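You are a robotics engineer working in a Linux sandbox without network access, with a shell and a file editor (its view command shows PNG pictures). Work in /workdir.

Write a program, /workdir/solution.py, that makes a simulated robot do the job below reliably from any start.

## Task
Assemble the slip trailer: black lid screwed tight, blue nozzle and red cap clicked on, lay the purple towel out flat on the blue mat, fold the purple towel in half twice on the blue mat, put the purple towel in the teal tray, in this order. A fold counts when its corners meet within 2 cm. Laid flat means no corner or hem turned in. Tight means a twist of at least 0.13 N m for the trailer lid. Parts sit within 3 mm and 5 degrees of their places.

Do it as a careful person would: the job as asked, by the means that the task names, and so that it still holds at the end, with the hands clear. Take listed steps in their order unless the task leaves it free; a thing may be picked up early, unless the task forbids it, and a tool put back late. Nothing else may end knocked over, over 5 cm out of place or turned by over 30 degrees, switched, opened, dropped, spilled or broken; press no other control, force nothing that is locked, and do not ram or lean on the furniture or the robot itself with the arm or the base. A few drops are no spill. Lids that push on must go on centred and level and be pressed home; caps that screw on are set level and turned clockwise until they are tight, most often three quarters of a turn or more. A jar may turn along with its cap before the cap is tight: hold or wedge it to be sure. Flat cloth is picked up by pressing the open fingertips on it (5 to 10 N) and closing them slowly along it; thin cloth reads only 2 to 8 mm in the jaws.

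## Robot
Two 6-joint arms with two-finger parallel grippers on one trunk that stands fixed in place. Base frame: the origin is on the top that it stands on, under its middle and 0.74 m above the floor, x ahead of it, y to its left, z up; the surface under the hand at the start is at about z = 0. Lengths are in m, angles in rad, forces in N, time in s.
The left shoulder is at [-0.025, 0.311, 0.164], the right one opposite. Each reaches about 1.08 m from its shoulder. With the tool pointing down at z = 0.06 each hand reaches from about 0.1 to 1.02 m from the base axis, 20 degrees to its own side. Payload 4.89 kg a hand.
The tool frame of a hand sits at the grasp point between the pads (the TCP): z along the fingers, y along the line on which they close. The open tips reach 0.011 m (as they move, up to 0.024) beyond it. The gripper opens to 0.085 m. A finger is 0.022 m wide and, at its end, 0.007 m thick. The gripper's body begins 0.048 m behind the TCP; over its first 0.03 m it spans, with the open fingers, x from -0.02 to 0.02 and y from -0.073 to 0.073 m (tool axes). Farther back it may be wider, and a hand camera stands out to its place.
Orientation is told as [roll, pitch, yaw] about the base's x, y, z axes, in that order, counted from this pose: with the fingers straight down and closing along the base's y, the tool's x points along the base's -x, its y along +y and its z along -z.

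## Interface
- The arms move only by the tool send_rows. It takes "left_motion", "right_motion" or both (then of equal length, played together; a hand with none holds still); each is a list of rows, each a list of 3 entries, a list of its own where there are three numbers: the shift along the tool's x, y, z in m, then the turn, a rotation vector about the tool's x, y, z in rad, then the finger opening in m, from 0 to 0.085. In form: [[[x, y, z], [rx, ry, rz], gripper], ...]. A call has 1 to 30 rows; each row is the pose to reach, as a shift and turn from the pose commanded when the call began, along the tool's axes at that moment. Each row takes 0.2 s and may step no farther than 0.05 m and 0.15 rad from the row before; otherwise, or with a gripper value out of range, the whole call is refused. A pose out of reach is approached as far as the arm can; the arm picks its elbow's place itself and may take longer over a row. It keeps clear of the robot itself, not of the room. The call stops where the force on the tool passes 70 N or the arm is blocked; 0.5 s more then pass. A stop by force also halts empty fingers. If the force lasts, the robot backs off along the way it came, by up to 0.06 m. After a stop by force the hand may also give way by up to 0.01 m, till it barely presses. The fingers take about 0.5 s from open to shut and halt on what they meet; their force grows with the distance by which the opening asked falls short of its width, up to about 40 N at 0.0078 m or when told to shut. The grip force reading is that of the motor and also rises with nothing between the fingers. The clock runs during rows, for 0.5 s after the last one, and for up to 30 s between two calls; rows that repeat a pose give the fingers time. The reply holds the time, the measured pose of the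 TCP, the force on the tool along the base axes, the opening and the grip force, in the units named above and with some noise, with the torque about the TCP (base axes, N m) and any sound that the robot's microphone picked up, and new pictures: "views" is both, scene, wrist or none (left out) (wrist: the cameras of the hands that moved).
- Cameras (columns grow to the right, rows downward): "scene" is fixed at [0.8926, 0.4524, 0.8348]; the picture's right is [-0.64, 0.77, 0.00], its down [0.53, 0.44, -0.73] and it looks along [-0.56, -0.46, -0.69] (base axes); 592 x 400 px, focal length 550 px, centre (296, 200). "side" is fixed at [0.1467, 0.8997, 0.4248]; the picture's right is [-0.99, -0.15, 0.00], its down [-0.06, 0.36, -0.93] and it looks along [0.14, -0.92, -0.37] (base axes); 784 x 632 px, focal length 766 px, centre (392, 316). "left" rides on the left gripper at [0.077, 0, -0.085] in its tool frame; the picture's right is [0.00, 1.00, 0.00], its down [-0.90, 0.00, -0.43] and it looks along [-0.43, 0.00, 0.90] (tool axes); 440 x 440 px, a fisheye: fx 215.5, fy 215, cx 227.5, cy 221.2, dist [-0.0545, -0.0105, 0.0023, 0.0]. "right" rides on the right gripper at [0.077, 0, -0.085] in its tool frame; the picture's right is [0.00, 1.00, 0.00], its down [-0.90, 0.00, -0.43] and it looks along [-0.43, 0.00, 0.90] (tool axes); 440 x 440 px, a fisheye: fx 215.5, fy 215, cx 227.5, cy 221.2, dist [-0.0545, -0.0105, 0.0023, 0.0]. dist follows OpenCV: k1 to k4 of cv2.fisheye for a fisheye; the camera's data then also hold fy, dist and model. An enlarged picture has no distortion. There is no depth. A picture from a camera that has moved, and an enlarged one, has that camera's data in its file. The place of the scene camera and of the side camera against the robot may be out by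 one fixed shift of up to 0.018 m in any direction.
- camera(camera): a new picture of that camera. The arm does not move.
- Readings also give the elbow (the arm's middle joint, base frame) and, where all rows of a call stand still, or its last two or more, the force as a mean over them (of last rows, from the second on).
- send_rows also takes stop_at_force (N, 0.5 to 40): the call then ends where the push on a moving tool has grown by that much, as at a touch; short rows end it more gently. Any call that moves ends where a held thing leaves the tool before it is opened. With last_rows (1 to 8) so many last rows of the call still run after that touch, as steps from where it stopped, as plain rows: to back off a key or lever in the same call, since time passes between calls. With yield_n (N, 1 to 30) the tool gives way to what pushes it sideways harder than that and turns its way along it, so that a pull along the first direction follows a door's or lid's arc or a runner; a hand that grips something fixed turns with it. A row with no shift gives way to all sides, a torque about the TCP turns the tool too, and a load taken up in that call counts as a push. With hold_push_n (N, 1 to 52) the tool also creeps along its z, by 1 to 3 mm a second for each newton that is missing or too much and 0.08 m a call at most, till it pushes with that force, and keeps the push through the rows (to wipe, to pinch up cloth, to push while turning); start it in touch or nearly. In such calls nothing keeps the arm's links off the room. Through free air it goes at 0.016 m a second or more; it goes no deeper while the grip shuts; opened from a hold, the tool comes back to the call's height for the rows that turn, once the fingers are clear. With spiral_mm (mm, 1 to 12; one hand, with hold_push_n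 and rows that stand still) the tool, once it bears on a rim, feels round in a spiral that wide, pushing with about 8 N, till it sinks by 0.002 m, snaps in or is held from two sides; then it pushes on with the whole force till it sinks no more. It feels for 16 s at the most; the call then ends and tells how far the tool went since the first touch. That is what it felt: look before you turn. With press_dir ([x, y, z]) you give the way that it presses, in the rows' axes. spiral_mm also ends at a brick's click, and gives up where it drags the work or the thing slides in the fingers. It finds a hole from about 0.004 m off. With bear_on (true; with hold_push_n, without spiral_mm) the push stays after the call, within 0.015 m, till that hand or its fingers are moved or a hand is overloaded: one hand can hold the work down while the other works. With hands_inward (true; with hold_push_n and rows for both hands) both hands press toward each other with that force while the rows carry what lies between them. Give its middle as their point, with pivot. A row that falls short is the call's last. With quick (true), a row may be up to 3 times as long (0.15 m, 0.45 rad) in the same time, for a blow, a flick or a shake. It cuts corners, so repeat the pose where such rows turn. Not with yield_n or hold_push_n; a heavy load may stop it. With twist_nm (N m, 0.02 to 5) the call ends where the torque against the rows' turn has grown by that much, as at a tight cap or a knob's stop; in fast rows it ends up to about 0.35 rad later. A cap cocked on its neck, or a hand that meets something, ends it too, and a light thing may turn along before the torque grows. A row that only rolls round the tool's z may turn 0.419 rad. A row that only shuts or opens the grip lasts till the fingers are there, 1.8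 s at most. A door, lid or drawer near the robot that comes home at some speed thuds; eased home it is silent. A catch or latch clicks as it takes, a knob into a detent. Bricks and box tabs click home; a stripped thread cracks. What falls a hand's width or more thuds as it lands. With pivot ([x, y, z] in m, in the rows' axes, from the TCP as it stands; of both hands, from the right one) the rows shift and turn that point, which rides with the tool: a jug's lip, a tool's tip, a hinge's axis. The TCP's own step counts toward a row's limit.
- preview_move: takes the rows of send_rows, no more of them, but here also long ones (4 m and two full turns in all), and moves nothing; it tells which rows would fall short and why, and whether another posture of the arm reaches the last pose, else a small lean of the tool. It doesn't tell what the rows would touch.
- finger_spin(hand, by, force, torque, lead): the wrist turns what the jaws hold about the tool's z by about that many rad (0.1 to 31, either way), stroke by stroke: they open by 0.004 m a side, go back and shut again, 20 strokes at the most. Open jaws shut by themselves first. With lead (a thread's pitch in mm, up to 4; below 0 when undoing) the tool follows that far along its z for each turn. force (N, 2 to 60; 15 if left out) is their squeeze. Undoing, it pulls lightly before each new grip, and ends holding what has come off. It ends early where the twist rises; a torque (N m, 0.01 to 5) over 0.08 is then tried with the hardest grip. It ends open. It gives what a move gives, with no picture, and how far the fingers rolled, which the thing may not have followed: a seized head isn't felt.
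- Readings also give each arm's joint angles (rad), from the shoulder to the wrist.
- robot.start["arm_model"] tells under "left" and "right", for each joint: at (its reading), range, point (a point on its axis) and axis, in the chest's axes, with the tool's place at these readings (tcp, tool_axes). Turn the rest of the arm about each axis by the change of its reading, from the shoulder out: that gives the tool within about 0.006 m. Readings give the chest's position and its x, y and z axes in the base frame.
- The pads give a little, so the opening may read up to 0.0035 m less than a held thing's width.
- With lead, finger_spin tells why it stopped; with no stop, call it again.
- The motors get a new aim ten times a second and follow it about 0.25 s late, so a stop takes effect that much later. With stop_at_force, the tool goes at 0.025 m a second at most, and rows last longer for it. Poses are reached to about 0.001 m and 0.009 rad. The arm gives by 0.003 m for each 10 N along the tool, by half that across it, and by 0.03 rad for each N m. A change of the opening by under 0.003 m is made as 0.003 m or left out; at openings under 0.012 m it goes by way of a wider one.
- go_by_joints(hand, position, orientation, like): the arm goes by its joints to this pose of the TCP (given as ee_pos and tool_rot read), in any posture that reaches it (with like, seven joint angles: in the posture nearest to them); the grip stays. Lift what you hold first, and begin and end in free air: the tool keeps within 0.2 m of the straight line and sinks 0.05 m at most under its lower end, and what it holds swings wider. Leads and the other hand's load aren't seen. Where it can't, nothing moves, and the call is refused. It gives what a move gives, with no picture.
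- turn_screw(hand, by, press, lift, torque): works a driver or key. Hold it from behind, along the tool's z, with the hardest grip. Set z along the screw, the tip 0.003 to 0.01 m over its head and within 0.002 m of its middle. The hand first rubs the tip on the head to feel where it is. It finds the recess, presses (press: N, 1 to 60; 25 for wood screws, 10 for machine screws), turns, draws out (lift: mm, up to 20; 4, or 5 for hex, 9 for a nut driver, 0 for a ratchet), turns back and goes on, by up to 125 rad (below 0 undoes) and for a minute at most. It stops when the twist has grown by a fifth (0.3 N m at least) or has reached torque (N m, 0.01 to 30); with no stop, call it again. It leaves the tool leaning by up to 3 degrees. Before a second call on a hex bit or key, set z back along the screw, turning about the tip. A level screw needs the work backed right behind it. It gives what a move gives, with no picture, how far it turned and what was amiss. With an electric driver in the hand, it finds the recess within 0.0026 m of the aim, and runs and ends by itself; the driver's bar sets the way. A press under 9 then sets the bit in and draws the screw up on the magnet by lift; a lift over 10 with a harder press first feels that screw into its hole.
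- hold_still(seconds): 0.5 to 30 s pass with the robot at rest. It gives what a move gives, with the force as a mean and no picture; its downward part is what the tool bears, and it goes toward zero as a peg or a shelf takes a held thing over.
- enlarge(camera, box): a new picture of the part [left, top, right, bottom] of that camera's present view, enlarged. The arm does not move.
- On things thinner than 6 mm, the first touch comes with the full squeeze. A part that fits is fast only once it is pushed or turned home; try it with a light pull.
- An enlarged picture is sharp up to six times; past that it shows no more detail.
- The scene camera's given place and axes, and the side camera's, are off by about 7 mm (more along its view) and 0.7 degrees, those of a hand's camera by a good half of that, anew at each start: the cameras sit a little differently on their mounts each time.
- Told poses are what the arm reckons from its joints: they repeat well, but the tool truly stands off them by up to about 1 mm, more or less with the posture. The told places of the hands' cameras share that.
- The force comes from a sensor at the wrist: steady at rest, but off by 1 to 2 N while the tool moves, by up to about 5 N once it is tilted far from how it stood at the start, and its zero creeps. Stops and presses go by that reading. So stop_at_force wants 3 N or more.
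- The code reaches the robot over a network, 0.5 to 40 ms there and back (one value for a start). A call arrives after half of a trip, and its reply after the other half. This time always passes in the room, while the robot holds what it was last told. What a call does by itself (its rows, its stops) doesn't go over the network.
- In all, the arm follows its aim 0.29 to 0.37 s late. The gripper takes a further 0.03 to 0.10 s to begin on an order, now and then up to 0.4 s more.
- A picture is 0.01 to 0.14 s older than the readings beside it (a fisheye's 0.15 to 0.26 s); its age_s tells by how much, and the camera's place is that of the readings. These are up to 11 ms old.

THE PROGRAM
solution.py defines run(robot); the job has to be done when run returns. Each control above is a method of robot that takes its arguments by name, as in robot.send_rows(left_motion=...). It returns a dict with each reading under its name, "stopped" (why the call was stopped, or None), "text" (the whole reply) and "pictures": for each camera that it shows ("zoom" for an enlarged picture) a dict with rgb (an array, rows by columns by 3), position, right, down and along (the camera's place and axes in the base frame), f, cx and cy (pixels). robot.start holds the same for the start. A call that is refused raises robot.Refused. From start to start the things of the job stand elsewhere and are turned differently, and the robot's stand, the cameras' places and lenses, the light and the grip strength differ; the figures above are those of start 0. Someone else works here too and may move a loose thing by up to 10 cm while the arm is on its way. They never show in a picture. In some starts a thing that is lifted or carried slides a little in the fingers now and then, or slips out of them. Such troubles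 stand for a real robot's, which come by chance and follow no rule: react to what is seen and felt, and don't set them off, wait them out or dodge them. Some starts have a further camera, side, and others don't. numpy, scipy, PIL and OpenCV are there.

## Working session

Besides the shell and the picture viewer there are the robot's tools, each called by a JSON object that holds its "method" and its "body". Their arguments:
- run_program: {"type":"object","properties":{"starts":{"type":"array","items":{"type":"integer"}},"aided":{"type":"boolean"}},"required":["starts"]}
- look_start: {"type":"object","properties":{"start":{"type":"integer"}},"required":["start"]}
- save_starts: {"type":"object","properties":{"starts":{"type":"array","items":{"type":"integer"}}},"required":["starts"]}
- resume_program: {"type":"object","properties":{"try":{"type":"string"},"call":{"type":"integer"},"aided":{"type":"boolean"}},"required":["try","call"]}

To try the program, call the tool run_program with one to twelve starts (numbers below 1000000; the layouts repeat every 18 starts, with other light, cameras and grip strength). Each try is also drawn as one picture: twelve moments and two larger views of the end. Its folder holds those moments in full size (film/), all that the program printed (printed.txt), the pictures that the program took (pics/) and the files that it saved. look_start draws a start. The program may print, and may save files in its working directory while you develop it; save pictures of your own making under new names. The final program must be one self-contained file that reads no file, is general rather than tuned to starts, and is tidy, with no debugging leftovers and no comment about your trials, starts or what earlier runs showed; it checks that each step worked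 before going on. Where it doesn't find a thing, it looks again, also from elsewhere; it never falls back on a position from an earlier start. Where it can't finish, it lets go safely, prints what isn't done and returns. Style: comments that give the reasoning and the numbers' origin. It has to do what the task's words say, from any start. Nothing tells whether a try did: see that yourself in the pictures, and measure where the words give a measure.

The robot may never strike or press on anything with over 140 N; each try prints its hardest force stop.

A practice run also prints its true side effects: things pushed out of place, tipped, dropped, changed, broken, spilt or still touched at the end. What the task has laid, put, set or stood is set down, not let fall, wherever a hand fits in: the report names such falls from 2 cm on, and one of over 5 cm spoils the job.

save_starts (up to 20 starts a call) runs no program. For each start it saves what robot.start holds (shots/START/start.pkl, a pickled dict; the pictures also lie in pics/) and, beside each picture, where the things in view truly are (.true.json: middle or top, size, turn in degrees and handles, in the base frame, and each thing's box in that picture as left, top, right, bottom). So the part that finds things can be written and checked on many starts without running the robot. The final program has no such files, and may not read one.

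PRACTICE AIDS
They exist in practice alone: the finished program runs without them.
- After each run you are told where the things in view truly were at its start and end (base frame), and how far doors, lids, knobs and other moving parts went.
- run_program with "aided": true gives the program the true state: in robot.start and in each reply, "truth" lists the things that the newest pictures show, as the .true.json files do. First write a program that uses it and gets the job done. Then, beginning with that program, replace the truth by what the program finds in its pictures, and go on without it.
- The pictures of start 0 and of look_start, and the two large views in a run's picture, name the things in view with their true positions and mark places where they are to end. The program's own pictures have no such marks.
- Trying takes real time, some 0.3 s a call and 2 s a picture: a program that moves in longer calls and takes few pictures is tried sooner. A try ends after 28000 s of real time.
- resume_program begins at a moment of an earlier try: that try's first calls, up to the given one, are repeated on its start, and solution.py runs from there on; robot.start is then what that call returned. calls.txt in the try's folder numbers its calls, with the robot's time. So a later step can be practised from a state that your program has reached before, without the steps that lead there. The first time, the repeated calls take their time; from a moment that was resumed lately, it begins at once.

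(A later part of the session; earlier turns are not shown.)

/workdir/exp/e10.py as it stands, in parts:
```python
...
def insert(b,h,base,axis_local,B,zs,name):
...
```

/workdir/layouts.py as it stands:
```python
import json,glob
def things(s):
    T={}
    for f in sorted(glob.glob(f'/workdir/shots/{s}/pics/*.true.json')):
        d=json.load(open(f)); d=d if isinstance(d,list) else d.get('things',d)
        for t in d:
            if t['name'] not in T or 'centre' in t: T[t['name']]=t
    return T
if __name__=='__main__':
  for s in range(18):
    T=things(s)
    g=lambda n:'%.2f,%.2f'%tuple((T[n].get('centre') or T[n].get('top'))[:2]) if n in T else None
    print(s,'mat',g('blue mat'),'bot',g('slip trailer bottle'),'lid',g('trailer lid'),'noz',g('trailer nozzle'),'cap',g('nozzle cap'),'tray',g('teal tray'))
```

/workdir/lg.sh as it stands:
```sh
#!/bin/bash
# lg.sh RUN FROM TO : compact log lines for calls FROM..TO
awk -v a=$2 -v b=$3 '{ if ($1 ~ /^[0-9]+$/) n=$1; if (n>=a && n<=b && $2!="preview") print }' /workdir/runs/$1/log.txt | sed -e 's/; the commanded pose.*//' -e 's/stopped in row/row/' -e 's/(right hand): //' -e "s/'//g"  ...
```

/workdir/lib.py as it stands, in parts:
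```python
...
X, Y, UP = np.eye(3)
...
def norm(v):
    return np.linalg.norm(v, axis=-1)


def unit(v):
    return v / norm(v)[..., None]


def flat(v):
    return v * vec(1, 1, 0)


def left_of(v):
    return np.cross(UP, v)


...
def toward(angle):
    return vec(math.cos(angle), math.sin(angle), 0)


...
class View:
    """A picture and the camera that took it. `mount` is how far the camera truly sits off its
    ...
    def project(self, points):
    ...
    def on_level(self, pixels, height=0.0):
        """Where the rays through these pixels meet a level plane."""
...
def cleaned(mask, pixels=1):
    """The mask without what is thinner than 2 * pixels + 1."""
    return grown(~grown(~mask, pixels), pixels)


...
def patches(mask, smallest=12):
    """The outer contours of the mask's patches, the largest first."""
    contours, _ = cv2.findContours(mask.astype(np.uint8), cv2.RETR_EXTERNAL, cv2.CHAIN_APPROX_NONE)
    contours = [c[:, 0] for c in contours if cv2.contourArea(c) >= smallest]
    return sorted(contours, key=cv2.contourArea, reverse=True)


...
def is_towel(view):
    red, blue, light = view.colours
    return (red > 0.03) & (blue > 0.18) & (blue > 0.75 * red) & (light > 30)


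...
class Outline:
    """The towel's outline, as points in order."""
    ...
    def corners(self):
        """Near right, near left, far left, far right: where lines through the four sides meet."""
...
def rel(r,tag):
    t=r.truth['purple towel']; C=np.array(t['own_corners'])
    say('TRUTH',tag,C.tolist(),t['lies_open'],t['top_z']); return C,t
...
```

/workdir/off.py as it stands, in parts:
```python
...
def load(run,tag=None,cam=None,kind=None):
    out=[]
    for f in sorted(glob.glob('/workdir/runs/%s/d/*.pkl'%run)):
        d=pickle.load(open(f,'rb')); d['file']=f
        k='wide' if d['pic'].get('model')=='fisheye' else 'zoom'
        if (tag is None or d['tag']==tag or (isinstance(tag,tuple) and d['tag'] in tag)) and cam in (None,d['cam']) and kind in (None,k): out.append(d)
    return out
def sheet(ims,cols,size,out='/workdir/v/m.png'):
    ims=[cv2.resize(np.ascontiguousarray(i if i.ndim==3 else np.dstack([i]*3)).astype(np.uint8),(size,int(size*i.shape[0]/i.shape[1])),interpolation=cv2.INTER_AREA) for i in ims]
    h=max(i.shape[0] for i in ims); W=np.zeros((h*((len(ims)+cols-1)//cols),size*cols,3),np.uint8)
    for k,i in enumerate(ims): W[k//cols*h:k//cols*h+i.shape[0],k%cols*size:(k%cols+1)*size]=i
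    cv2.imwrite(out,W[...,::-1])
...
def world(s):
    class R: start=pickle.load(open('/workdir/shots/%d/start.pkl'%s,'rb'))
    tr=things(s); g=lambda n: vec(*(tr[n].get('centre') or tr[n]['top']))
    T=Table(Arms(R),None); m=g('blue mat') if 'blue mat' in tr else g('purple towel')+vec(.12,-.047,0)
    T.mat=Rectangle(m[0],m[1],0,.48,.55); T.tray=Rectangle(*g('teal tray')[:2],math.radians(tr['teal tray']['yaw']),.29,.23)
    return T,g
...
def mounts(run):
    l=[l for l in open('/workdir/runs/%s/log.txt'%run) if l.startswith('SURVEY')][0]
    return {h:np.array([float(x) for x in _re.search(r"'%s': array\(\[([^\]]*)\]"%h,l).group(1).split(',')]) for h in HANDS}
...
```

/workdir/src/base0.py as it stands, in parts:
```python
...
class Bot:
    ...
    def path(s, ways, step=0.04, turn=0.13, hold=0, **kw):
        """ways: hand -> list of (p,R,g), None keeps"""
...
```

View /workdir/v/m.png

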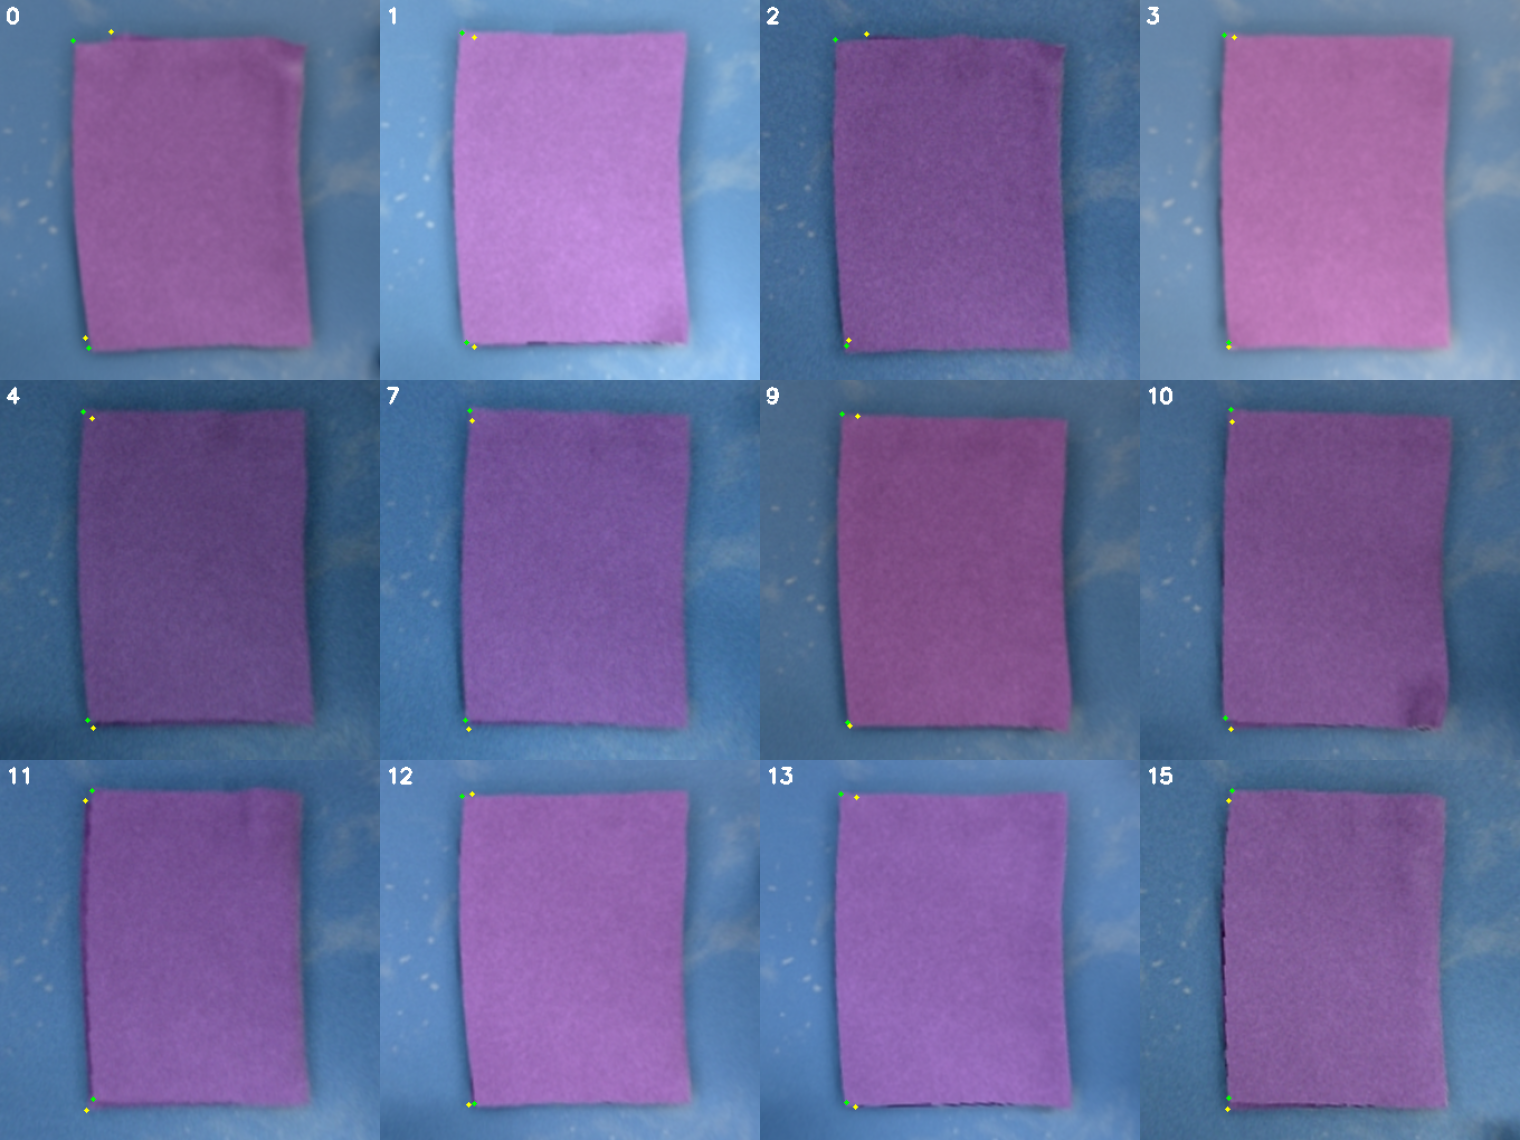

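```bash
cd /workdir && for s in 0 1 2 3 4 7 9 10 11 12 13 15; do echo -n "$s: "; awk '/^TRUTH flat/{f=1} /^TRUTH f1/{f=0} f' runs/059_start$s/log.txt | awk '/^PINCH/{g=1;next} g' | grep -E "^[0-9]+ [lr]" | head -8 | sed -E 's/^[0-9]+ ([lr]).*gap 0?([0-9.]+) ([0-9.]+).*/\1\2\/\3/' | tr '\n' ' '; echo; done; ./lg.sh 059_start0 89 98
```

```text
0: l.0041/39.9 r.0041/39.7 l.0041/40.0 r.0041/39.6 l.0041/39.9 r.0027/40.1 l.0041/40.0 r.0027/40.1 
1: l.0044/26.0 r.0044/25.6 l.0044/25.7 r.0044/26.6 l.0044/25.5 r.0041/25.9 l.0044/25.7 r.0041/25.7 
2: l.0043/27.2 r.004/39.8 l.0043/27.3 r.004/39.8 l.0043/26.5 r.0031/40.0 l.0043/26.2 r.0031/39.6 
3: l.0044/25.1 r.0044/24.6 l.0044/24.5 r.0044/24.7 l.0044/24.9 r.0044/24.5 l.0044/24.8 r.0044/25.0 
4: l.0046/33.9 r.0046/34.3 l.0046/33.4 r.0046/33.6 l.0042/33.7 r.0042/33.7 l.0042/33.9 r.0042/33.7 
7: l.0043/26.3 r.0043/26.9 l.0043/26.3 r.0043/27.1 l.0043/26.6 r.004/26.9 l.0043/26.0 r.004/27.2 
9: l.0043/26.8 r.0036/26.4 l.0043/26.8 r.0036/27.1 l.0043/26.6 r.0032/26.5 l.0043/26.7 r.0032/26.4 
10: l.0043/32.0 r.0043/32.9 l.0043/32.4 r.0043/33.2 l.004/32.3 r.004/32.9 l.004/33.0 r.004/32.6 
11: l.0044/34.6 r.0044/34.8 l.0044/35.1 r.0044/34.5 l.0041/34.8 r.0041/34.8 l.0041/35.3 r.0041/35.2 
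12: l.0045/30.4 r.0045/29.8 l.0045/30.3 r.0038/29.6 l.0045/30.2 r.0038/29.6 l.0045/30.3 r.0038/29.4 
13: l.0044/24.8 r.0044/25.1 l.0044/24.7 r.0044/24.6 l.0044/24.3 r.0039/24.7 l.0044/24.8 r.0048/25.0 
15: l.0045/27.1 r.0045/26.8 l.0045/27.0 r.0045/26.8 l.0045/26.6 r.0045/27.2 l.0045/27.1 r.0045/27.0 
89 l t 164.8 [.3678,.115,.0376] [-.004,-.003,.066] F [-.1,-.4,-.2] T [.05,-.02,-.02] gap .0405 .2 
89 r t 164.8 [.6093,.1313,.0371] [-.002,.002,.066] F [-.5,-.1,.1] T [.01,-.08,.02] gap .04 .0 
90 l t 166.4 [.3678,.1149,.0265] [-.002,-.002,.066] F [-.3,-.1,1.4] T [.03,.0,.02] gap .0405 .5 {stop_at_force: 3.0}
    >> ["row 6 (left hand): the force on the tool changed by as much as was asked
91 r t 168.1 [.6097,.1315,.027] [-.001,.004,.068] F [-.5,-.3,2.4] T [.01,-.01,.0] gap .04 .1 {stop_at_force: 3.0}
    >> ["row 5 the force on the tool changed by as much as was asked
92 l t 171.4 [.3684,.1149,.027] [-.004,-.011,.068] F [.5,3.1,1.7] T [.09,.08,.0] gap .0043 4.4 {hold_push_n: 10}
93 r t 174.5 [.6098,.1324,.0279] [.006,.002,.068] F [-.8,.6,9.8] T [-.04,-.08,.0] gap .0041 4.2 {hold_push_n: 10}
PINCH [(.0041,39.2),(.0041,4.2)]
94 l t 176.8 [.3693,.1143,.2315] [-.004,-.003,.067] F [.6,-.4,-.7] T [.0,.04,-.04] gap .0041 39.9 
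94 r t 176.8 [.6087,.1326,.2294] [.002,.005,.066] F [-.4,-.2,-1.1] T [.01,-.03,-.03] gap .0041 39.7 
95 l t 178.7 [.2658,.2262,.2248] [.002,.0,.0] F [.3,-.9,-.5] T [.05,-.05,.07] gap .0041 4.0 
95 r t 178.7 [.5073,.2256,.2249] [-.007,-.004,.002] F [-.1,.3,-.6] T [-.04,.04,.05] gap .0041 39.6 
96 l t 181.8 [.266,.2062,.2142] [1.003,.0,-.004] F [-1.1,-3.5,-1.0] T [.21,-.13,-.18] gap .0041 39.9 
96 r t 181.8 [.5076,.2048,.2134] [.998,-.003,-.004] F [-.4,2.3,.9] T [-.28,.03,.09] gap .0027 4.1 
97 l t 185.8 [.2662,.0684,.1397] [1.002,.0,-.003] F [-1.3,-3.2,-1.2] T [.24,-.15,-.2] gap .0041 4.0 
97 r t 185.8 [.5074,.0689,.1403] [.998,-.003,-.004] F [-.2,3.1,.4] T [-.27,.04,.1] gap .0027 4.1 
98 l t 189.5 [.2659,-.0332,.0359] [.004,.0,.0] F [-.1,.1,.4] T [.19,-.03,.0] gap .0041 4.0 
98 r t 189.5 [.5074,-.0347,.036] [.0,.0,.003] F [-.3,1.1,2.1] T [.06,.0,.02] gap .0027 39.4 
```

```bash
cd /workdir; ls runs | tail -40; grep -l -i "slip\|slid" runs/059*/*.txt | head; cat runs/059_start2/printed.txt; ls runs/059_start2
```

```text
047_start8
048_start0
048_start1
048_start10
048_start12
048_start13
048_start2
048_start3
048_start4
048_start7
048_start9
049_start10
050_start0
050_start10
050_start12
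050_start13
050_start2
050_start3
050_start7
050_start9
051_start2
052_start2
053_start2
054_start2
055_start2
056_start2
057_start2
058_start2
059_start0
059_start1
059_start10
059_start11
059_start12
059_start13
059_start15
059_start2
059_start3
059_start4
059_start7
059_start9
VARIANT {'kroll': 0.8}
FLAT 84 diag 484 460 0.97 0.015
F1 105 [-5. 28.  1.] [-5.  2. 15.]
F2 131 B[-6,28,0] C[10,27,0] D[-16,25,18] xy 29.7 top 0.035
TRAY 162 B[1,22,0] C[17,22,0] D[-12,22,13] xy 28.9 top 0.041
calls.txt
d
film
film.png
log.txt
pics
printed.txt
solution.py
```

```bash
cd /workdir && for s in 0 1 2 3 4 7 9 10 11 12 13 15; do echo -n "$s: "; grep -E "^(F2|TRAY)" runs/059_start$s/printed.txt | tr '\n' ' '; grep LIFTED runs/059_start$s/log.txt; done; cat > /tmp/s2.py <<'E'
import sys; sys.path.insert(0,'/workdir')
from off import *
import re,ast
for s in (0,1,2,3,4,7,9,10,11,12,13,15):
    run='059_start%d'%s; d=load(run,'flat',kind='wide')[-1]; v=View(d['pic'],mounts(run)[d['cam']])
    C=np.array(d['truth']['purple towel']['own_corners'])
    o=Outline(v.on_level(patches(cleaned(is_towel(v),1),300)[0],0.003))
    near,far=(o.corners[k:k+2].mean(0) for k in (0,2)); al=unit(far-near); ac=left_of(al)
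    P=o.points; m=(near+far)/2
    u=(P-m)@al; w=(P-m)@ac; L=norm(far-near)/2
    mid=abs(w)<0.02
    # sides: lateral extent at several stations
    ext=[(w[(abs(u-x)<.008)&(w>0)].mean(),w[(abs(u-x)<.008)&(w<0)].mean()) for x in (-.11,-.06,0,.06,.1,.115)]
    print(s,'hem near %.0f far %.0f'%(1e3*(u[mid&(u<0)].mean()+L),1e3*(u[mid&(u>0)].mean()-L)),'width',[round(1e3*(a-b)) for a,b in ext],'mid',[round(500*(a+b)) for a,b in ext],'corners',np.round(1e3*(C-m)@ac),np.round(1e3*(C-m)@al))
E
python3 /tmp/s2.py
```

```text
0: F2 132 B[-9,32,0] C[6,33,9] D[-24,34,18] xy 41.6 top 0.037 TRAY 163 B[128,79,0] C[142,88,2] D[108,86,10] xy 167.0 top 0.065 LIFTED 0.0111 37.1
1: F2 133 B[4,12,6] C[7,13,18] D[-11,3,26] xy 20.6 top 0.038 TRAY 164 B[-2,12,4] C[3,13,11] D[-18,9,21] xy 21.9 top 0.037 LIFTED 0.0128 24.4
2: F2 131 B[-6,28,0] C[10,27,0] D[-16,25,18] xy 29.7 top 0.035 TRAY 162 B[1,22,0] C[17,22,0] D[-12,22,13] xy 28.9 top 0.041 LIFTED 0.0112 39.6
3: F2 133 B[1,10,5] C[26,8,1] D[13,5,21] xy 27.2 top 0.03 TRAY 164 B[-2,8,3] C[21,12,3] D[5,10,16] xy 24.1 top 0.034 LIFTED 0.0137 22.5
4: F2 131 B[5,9,6] C[11,6,17] D[-7,-1,28] xy 19.3 top 0.041 TRAY 162 B[2,4,5] C[9,7,11] D[-11,4,22] xy 20.0 top 0.035 LIFTED 0.0133 28.7
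7: F2 132 B[7,2,7] C[13,-2,16] D[-5,-4,25] xy 18.1 top 0.032 TRAY 163 B[4,3,5] C[10,0,13] D[-8,0,21] xy 18.4 top 0.033 LIFTED 0.0139 21.5
9: F2 132 B[0,14,4] C[15,13,16] D[-6,11,24] xy 21.1 top 0.036 TRAY 163 B[0,6,4] C[12,8,11] D[-13,7,22] xy 25.0 top 0.034 LIFTED 0.0127 25.0
10: F2 132 B[10,2,7] C[11,-2,18] D[-4,-5,23] xy 15.7 top 0.031 TRAY 163 B[8,0,6] C[10,2,14] D[-9,4,18] xy 18.4 top 0.033 LIFTED 0.0139 28.3
11: F2 134 B[9,-6,7] C[12,-5,15] D[-4,0,23] xy 16.8 top 0.04 TRAY 165 B[3,1,7] C[6,4,13] D[-12,13,18] xy 20.6 top 0.039 LIFTED 0.0129 29.3
12: F2 152 B[-3,9,5] C[16,8,16] D[-5,9,20] xy 21.0 top 0.036 TRAY 183 B[-3,4,4] C[16,2,9] D[-11,3,20] xy 27.0 top 0.037 LIFTED 0.0141 26.1
13: F2 131 B[1,15,6] C[8,10,16] D[-13,0,18] xy 23.3 top 0.041 TRAY 162 B[1,6,5] C[10,6,12] D[-16,1,20] xy 26.5 top 0.037 LIFTED 0.0129 18.2
15: F2 151 B[8,-2,7] C[13,-3,14] D[-5,-2,23] xy 18.0 top 0.029 TRAY 182 B[11,-8,5] C[15,-2,10] D[-5,-1,17] xy 20.1 top 0.039 LIFTED 0.0141 23.5
0 hem near -0 far -1 width [395, 391, 390, 390, 391, 389] mid [0, 0, 0, 0, -1, 0] corners [-196.  200.  197. -191.] [-136. -119.  150.  135.]
1 hem near -1 far -2 width [394, 392, 392, 392, 391, 391] mid [1, 0, 0, 0, 0, 1] corners [-200.  197.  196. -192.] [-136. -123.  146.  137.]
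2 hem near -2 far -1 width [394, 390, 386, 386, 387, 387] mid [1, 0, 0, 1, 1, 3] corners [-198.  197.  198. -185.] [-131. -117.  148.  141.]
3 hem near -1 far -1 width [397, 396, 393, 393, 394, 391] mid [1, 0, 0, 0, 0, 0] corners [-196.  199.  198. -188.] [-135. -118.  148.  138.]
4 hem near -2 far -1 width [393, 390, 386, 387, 388, 386] mid [0, 0, 0, 0, 0, 0] corners [-197.  200.  197. -187.] [-136. -121.  145.  136.]
7 hem near -1 far -1 width [391, 389, 385, 387, 387, 385] mid [0, 1, 0, 0, 0, 0] corners [-198.  199.  197. -189.] [-138. -122.  145.  134.]
9 hem near -1 far -1 width [394, 393, 391, 392, 393, 390] mid [0, 0, 0, 0, 0, 0] corners [-197.  200.  199. -189.] [-136. -121.  147.  138.]
10 hem near -2 far -1 width [393, 392, 389, 390, 391, 388] mid [0, 0, 0, 0, -1, 0] corners [-198.  199.  196. -190.] [-133. -120.  145.  139.]
11 hem near -1 far -2 width [392, 390, 386, 385, 387, 386] mid [0, 0, 0, 0, -1, 0] corners [-198.  198.  194. -191.] [-133. -121.  152.  139.]
12 hem near -1 far -1 width [393, 393, 390, 393, 393, 388] mid [0, 0, 0, 0, 0, -1] corners [-197.  199.  193. -189.] [-135. -121.  145.  137.]
13 hem near -1 far -2 width [393, 392, 390, 391, 392, 390] mid [0, 1, 0, 0, 0, 1] corners [-199.  197.  198. -191.] [-135. -122.  147.  138.]
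15 hem near -1 far -2 width [394, 391, 388, 393, 392, 387] mid [0, 0, -1, 0, 0, 0] corners [-198.  199.  192. -190.] [-135. -117.  145.  138.]
```

```bash
cd /workdir && cat >> off.py <<'E'
def rect(v,c,half,px=1000,h=0.006,yaw=0):
    n=int(2*half*px); a=(np.arange(n)-n/2)/px
    P=flat(c)+h*UP+(-a[:,None,None])*toward(yaw)+(-a[None,:,None])*left_of(toward(yaw))
    uv=v.project(P).astype(np.float32)
    return cv2.remap(v.rgb,uv[...,0],uv[...,1],cv2.INTER_CUBIC)
def stretch(im):
    g=im.astype(np.float32); lo,hi=np.percentile(g,(1,99.5)); return np.clip((g-lo)/(hi-lo)*255,0,255).astype(np.uint8)
E
cat > /tmp/s3.py <<'E'
import sys; sys.path.insert(0,'/workdir')
from off import *
ims=[]
for s in (4,7,10,11,15):
    run='059_start%d'%s
    for tag in ('f2c','trc'):
        for d in load(run,tag,kind='zoom'):
            v=View(d['pic'],mounts(run)[d['cam']]); im=stretch(v.rgb).copy()
            C=np.array(d['truth']['purple towel']['own_corners'])
            for n,i in zip('ABCD',(3,2,1,0)):
                u=v.project(C[i]); cv2.circle(im,tuple(int(x) for x in u),3,(255,255,0),-1); cv2.putText(im,n,(int(u[0])+4,int(u[1])-4),0,.6,(255,255,0),1)
            cv2.putText(im,'%d %s'%(s,tag),(5,20),0,.7,(255,255,255),2); ims.append(im)
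sheet(ims,4,330)
E
python3 /tmp/s3.py
```

```text
(no output)
```

View /workdir/v/m.png

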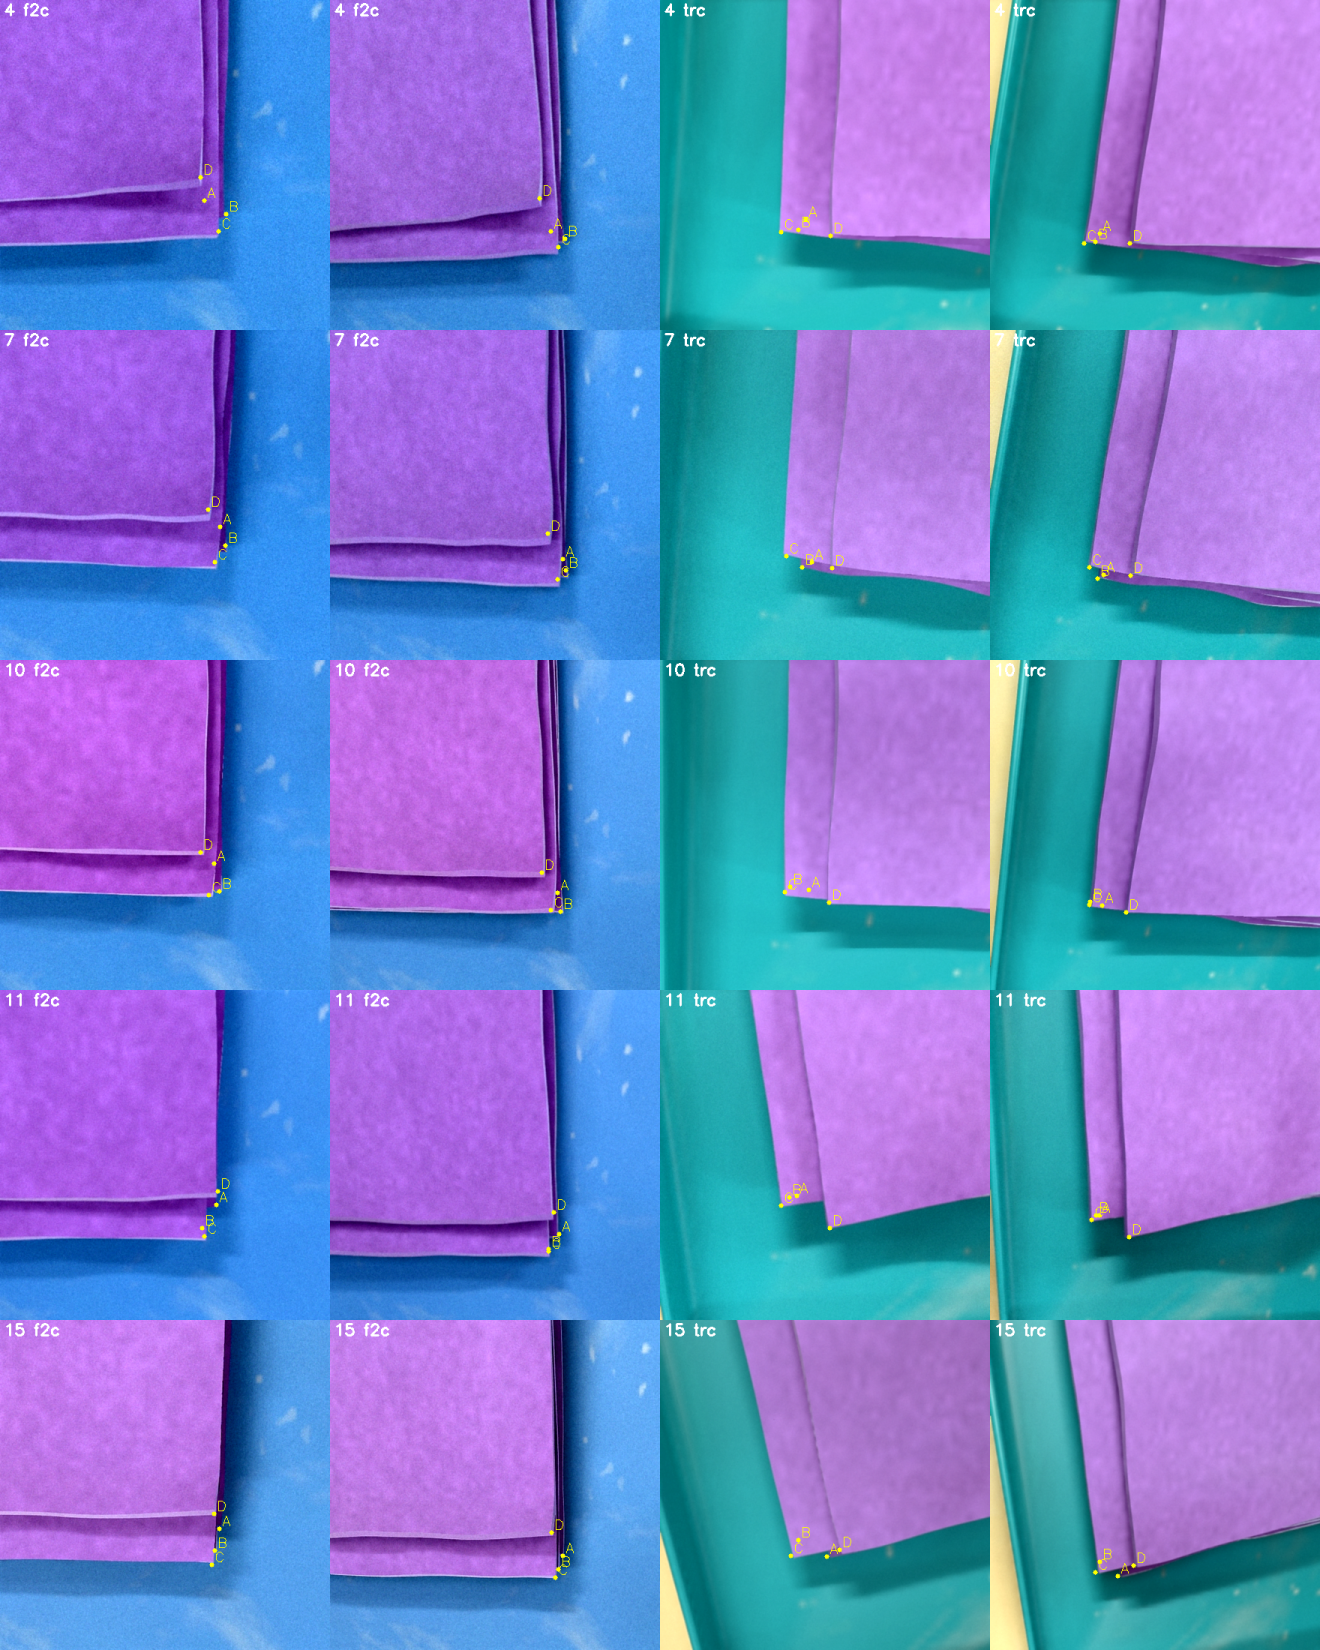

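```bash
cd /workdir && df -h . | tail -1; du -sh runs; nproc; cat fin/g_trailer.py | sed -n 1,267p | grep -n "def \|class " ; grep -n "def free_hand" -A22 fin/*.py; grep -n "def shift_bottle" -A32 fin/*.py; cat exp/f3.py
```

```text
/dev/vda        252G  4.1G   78G   6% /
2.6G	runs
2
16:def upright_at(point, roll):
22:class Assembly(Handler):
23:    def __init__(self, table):
30:    def find_bottle(self):
52:    def workable(self, point, margin=0.004):
58:    def shift_bottle(self, suits):
80:    def bring_over(self, shape):
93:    def in_hand(self):
98:    def height(self):
103:    def sink_to(self, height, force):
106:    def feel_round(self):
113:    def roll_to(self, angle, **options):
116:    def start_lid(self):
137:    def new_grip(self, roll):
145:    def bottle_grips(self, lid_grip):
160:    def tighten(self):
189:    def screw_lid(self):
202:    def sits(self, shape, axis):
212:    def push_on(self, shape):
230:    def press_on(self, shape, axis):
242:    def click_on(self, shape):
252:    def add(self, shape):
fin/f_parts.py:239:    def free_hand(self):
fin/f_parts.py-240-        """After a mishap: set down what the fingers still hold, and take them clear."""
fin/f_parts.py-241-        self.arms.wait()
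fin/f_parts.py-242-        if self.held and self.arms.gap(RIGHT) > 0.005:
fin/f_parts.py-243-            if self.held[0].shape is not BOTTLE:
fin/f_parts.py-244-                return self.set_aside()
fin/f_parts.py-245-            self.arms.touch(RIGHT, 0.012, step=0.002)
fin/f_parts.py-246-        self.let_go()
fin/f_parts.py-247-        self.withdraw()
fin/f_parts.py-248-
fin/f_parts.py-249-
fin/g_trailer.py:58:    def shift_bottle(self, suits):
fin/g_trailer.py-59-        """Move the bottle to the nearest place that suits. It skims the table, so that it would
fin/g_trailer.py-60-        stay on its foot if it slipped."""
fin/g_trailer.py-61-        table, arms = self.table, self.arms
fin/g_trailer.py-62-        start = self.find_bottle()
fin/g_trailer.py-63-        self.pick_anyhow(table.parts[BOTTLE])
fin/g_trailer.py-64-        grip, obstacles = arms.pose(RIGHT), table.obstacles()
fin/g_trailer.py-65-        for distance, yaw in itertools.product(np.arange(0.0, 0.3, 0.01), YAWS):
fin/g_trailer.py-66-            way = np.linspace(0, distance, 8)[:, None] * toward(yaw)
fin/g_trailer.py-67-            beside = norm((start + way)[:, None, :2] - obstacles[:, :2]) - obstacles[:, 2] - BOTTLE.radius
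fin/g_trailer.py-68-            if (beside.min() > min(0.008, beside[0].min() - 1e-6) and suits(start + way[-1])
fin/g_trailer.py-69-                    and all(table.room(Pose(grip.p + step, grip.R), 0.05, obstacles) > 0 for step in way)):
fin/g_trailer.py-70-                table.parts[BOTTLE] = BOTTLE.standing(*(start + way[-1])[:2])
fin/g_trailer.py-71-                arms.shift([RIGHT], 0.006 * UP)
fin/g_trailer.py-72-                arms.shift([RIGHT], way[-1], seconds=1 + 10 * distance)
fin/g_trailer.py-73-                arms.touch(RIGHT, 0.012, step=0.002)
fin/g_trailer.py-74-                self.let_go()
fin/g_trailer.py-75-                return self.withdraw()
fin/g_trailer.py-76-        raise Trouble("there is no free place for the bottle")
fin/g_trailer.py-77-
fin/g_trailer.py-78-    # -- putting the parts on --
fin/g_trailer.py-79-
fin/g_trailer.py-80-    def bring_over(self, shape):
fin/g_trailer.py-81-        """Take the part and hold it 10 mm above its place."""
fin/g_trailer.py-82-        arms = self.arms
fin/g_trailer.py-83-        self.take_upright(shape)
fin/g_trailer.py-84-        axis = self.find_bottle()
fin/g_trailer.py-85-        if not self.workable(axis):
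fin/g_trailer.py-86-            raise Trouble("the bottle stands where the hand has no room")
fin/g_trailer.py-87-        roll = np.clip(arm_joints(RIGHT, arms.pose(RIGHT))[5], -2.4, 2.4)
fin/g_trailer.py-88-        R = upright_at(axis + 0.1 * UP, -STROKE / 2 if shape is LID else roll).R
fin/g_trailer.py-89-        hover = Pose(axis + INJECT.get(shape.name, 0 * X) + (MEETS[shape] + 0.01) * UP - R @ self.in_hand(), R)
fin/g_trailer.py-90-        arms.travel(RIGHT, hover, height=arms.pose(RIGHT).p[2])
INJECT={}
def tr(r,*names):
    return [(n[-6:],r.truth[n]['centre'],r.truth[n]['tilt']) for n in names if n in r.truth]
NAME={LID:'trailer lid',NOZZLE:'trailer nozzle',CAP:'nozzle cap',BOTTLE:'slip trailer bottle'}
def run(robot):
    r=Spy(robot); a=Arms(r); e=Eyes(a); T=Table(a,e); A=Assembly(T); v=claim()
    try:
        survey(T); say('SURVEY',T.mat,T.tray,{s.name:p.centre for s,p in T.parts.items()},e.mount); say(list(a.reply))
        for shape in (LID,NOZZLE,CAP):
            r.tag=shape.name; INJECT[shape.name]=1e-3*vec(*v,0)
            for k in range(6):
                try: A.add(shape); break
                except Trouble as t:
                    print('TROUBLE',r.n,t); say('TROUBLE',t); INJECT.clear(); A.free_hand()
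            print(shape.name,'t',a.reply['time'],r.n,tr(r,NAME[shape],NAME[BOTTLE]))
    except Exception: print(traceback.format_exc()[-700:])
```

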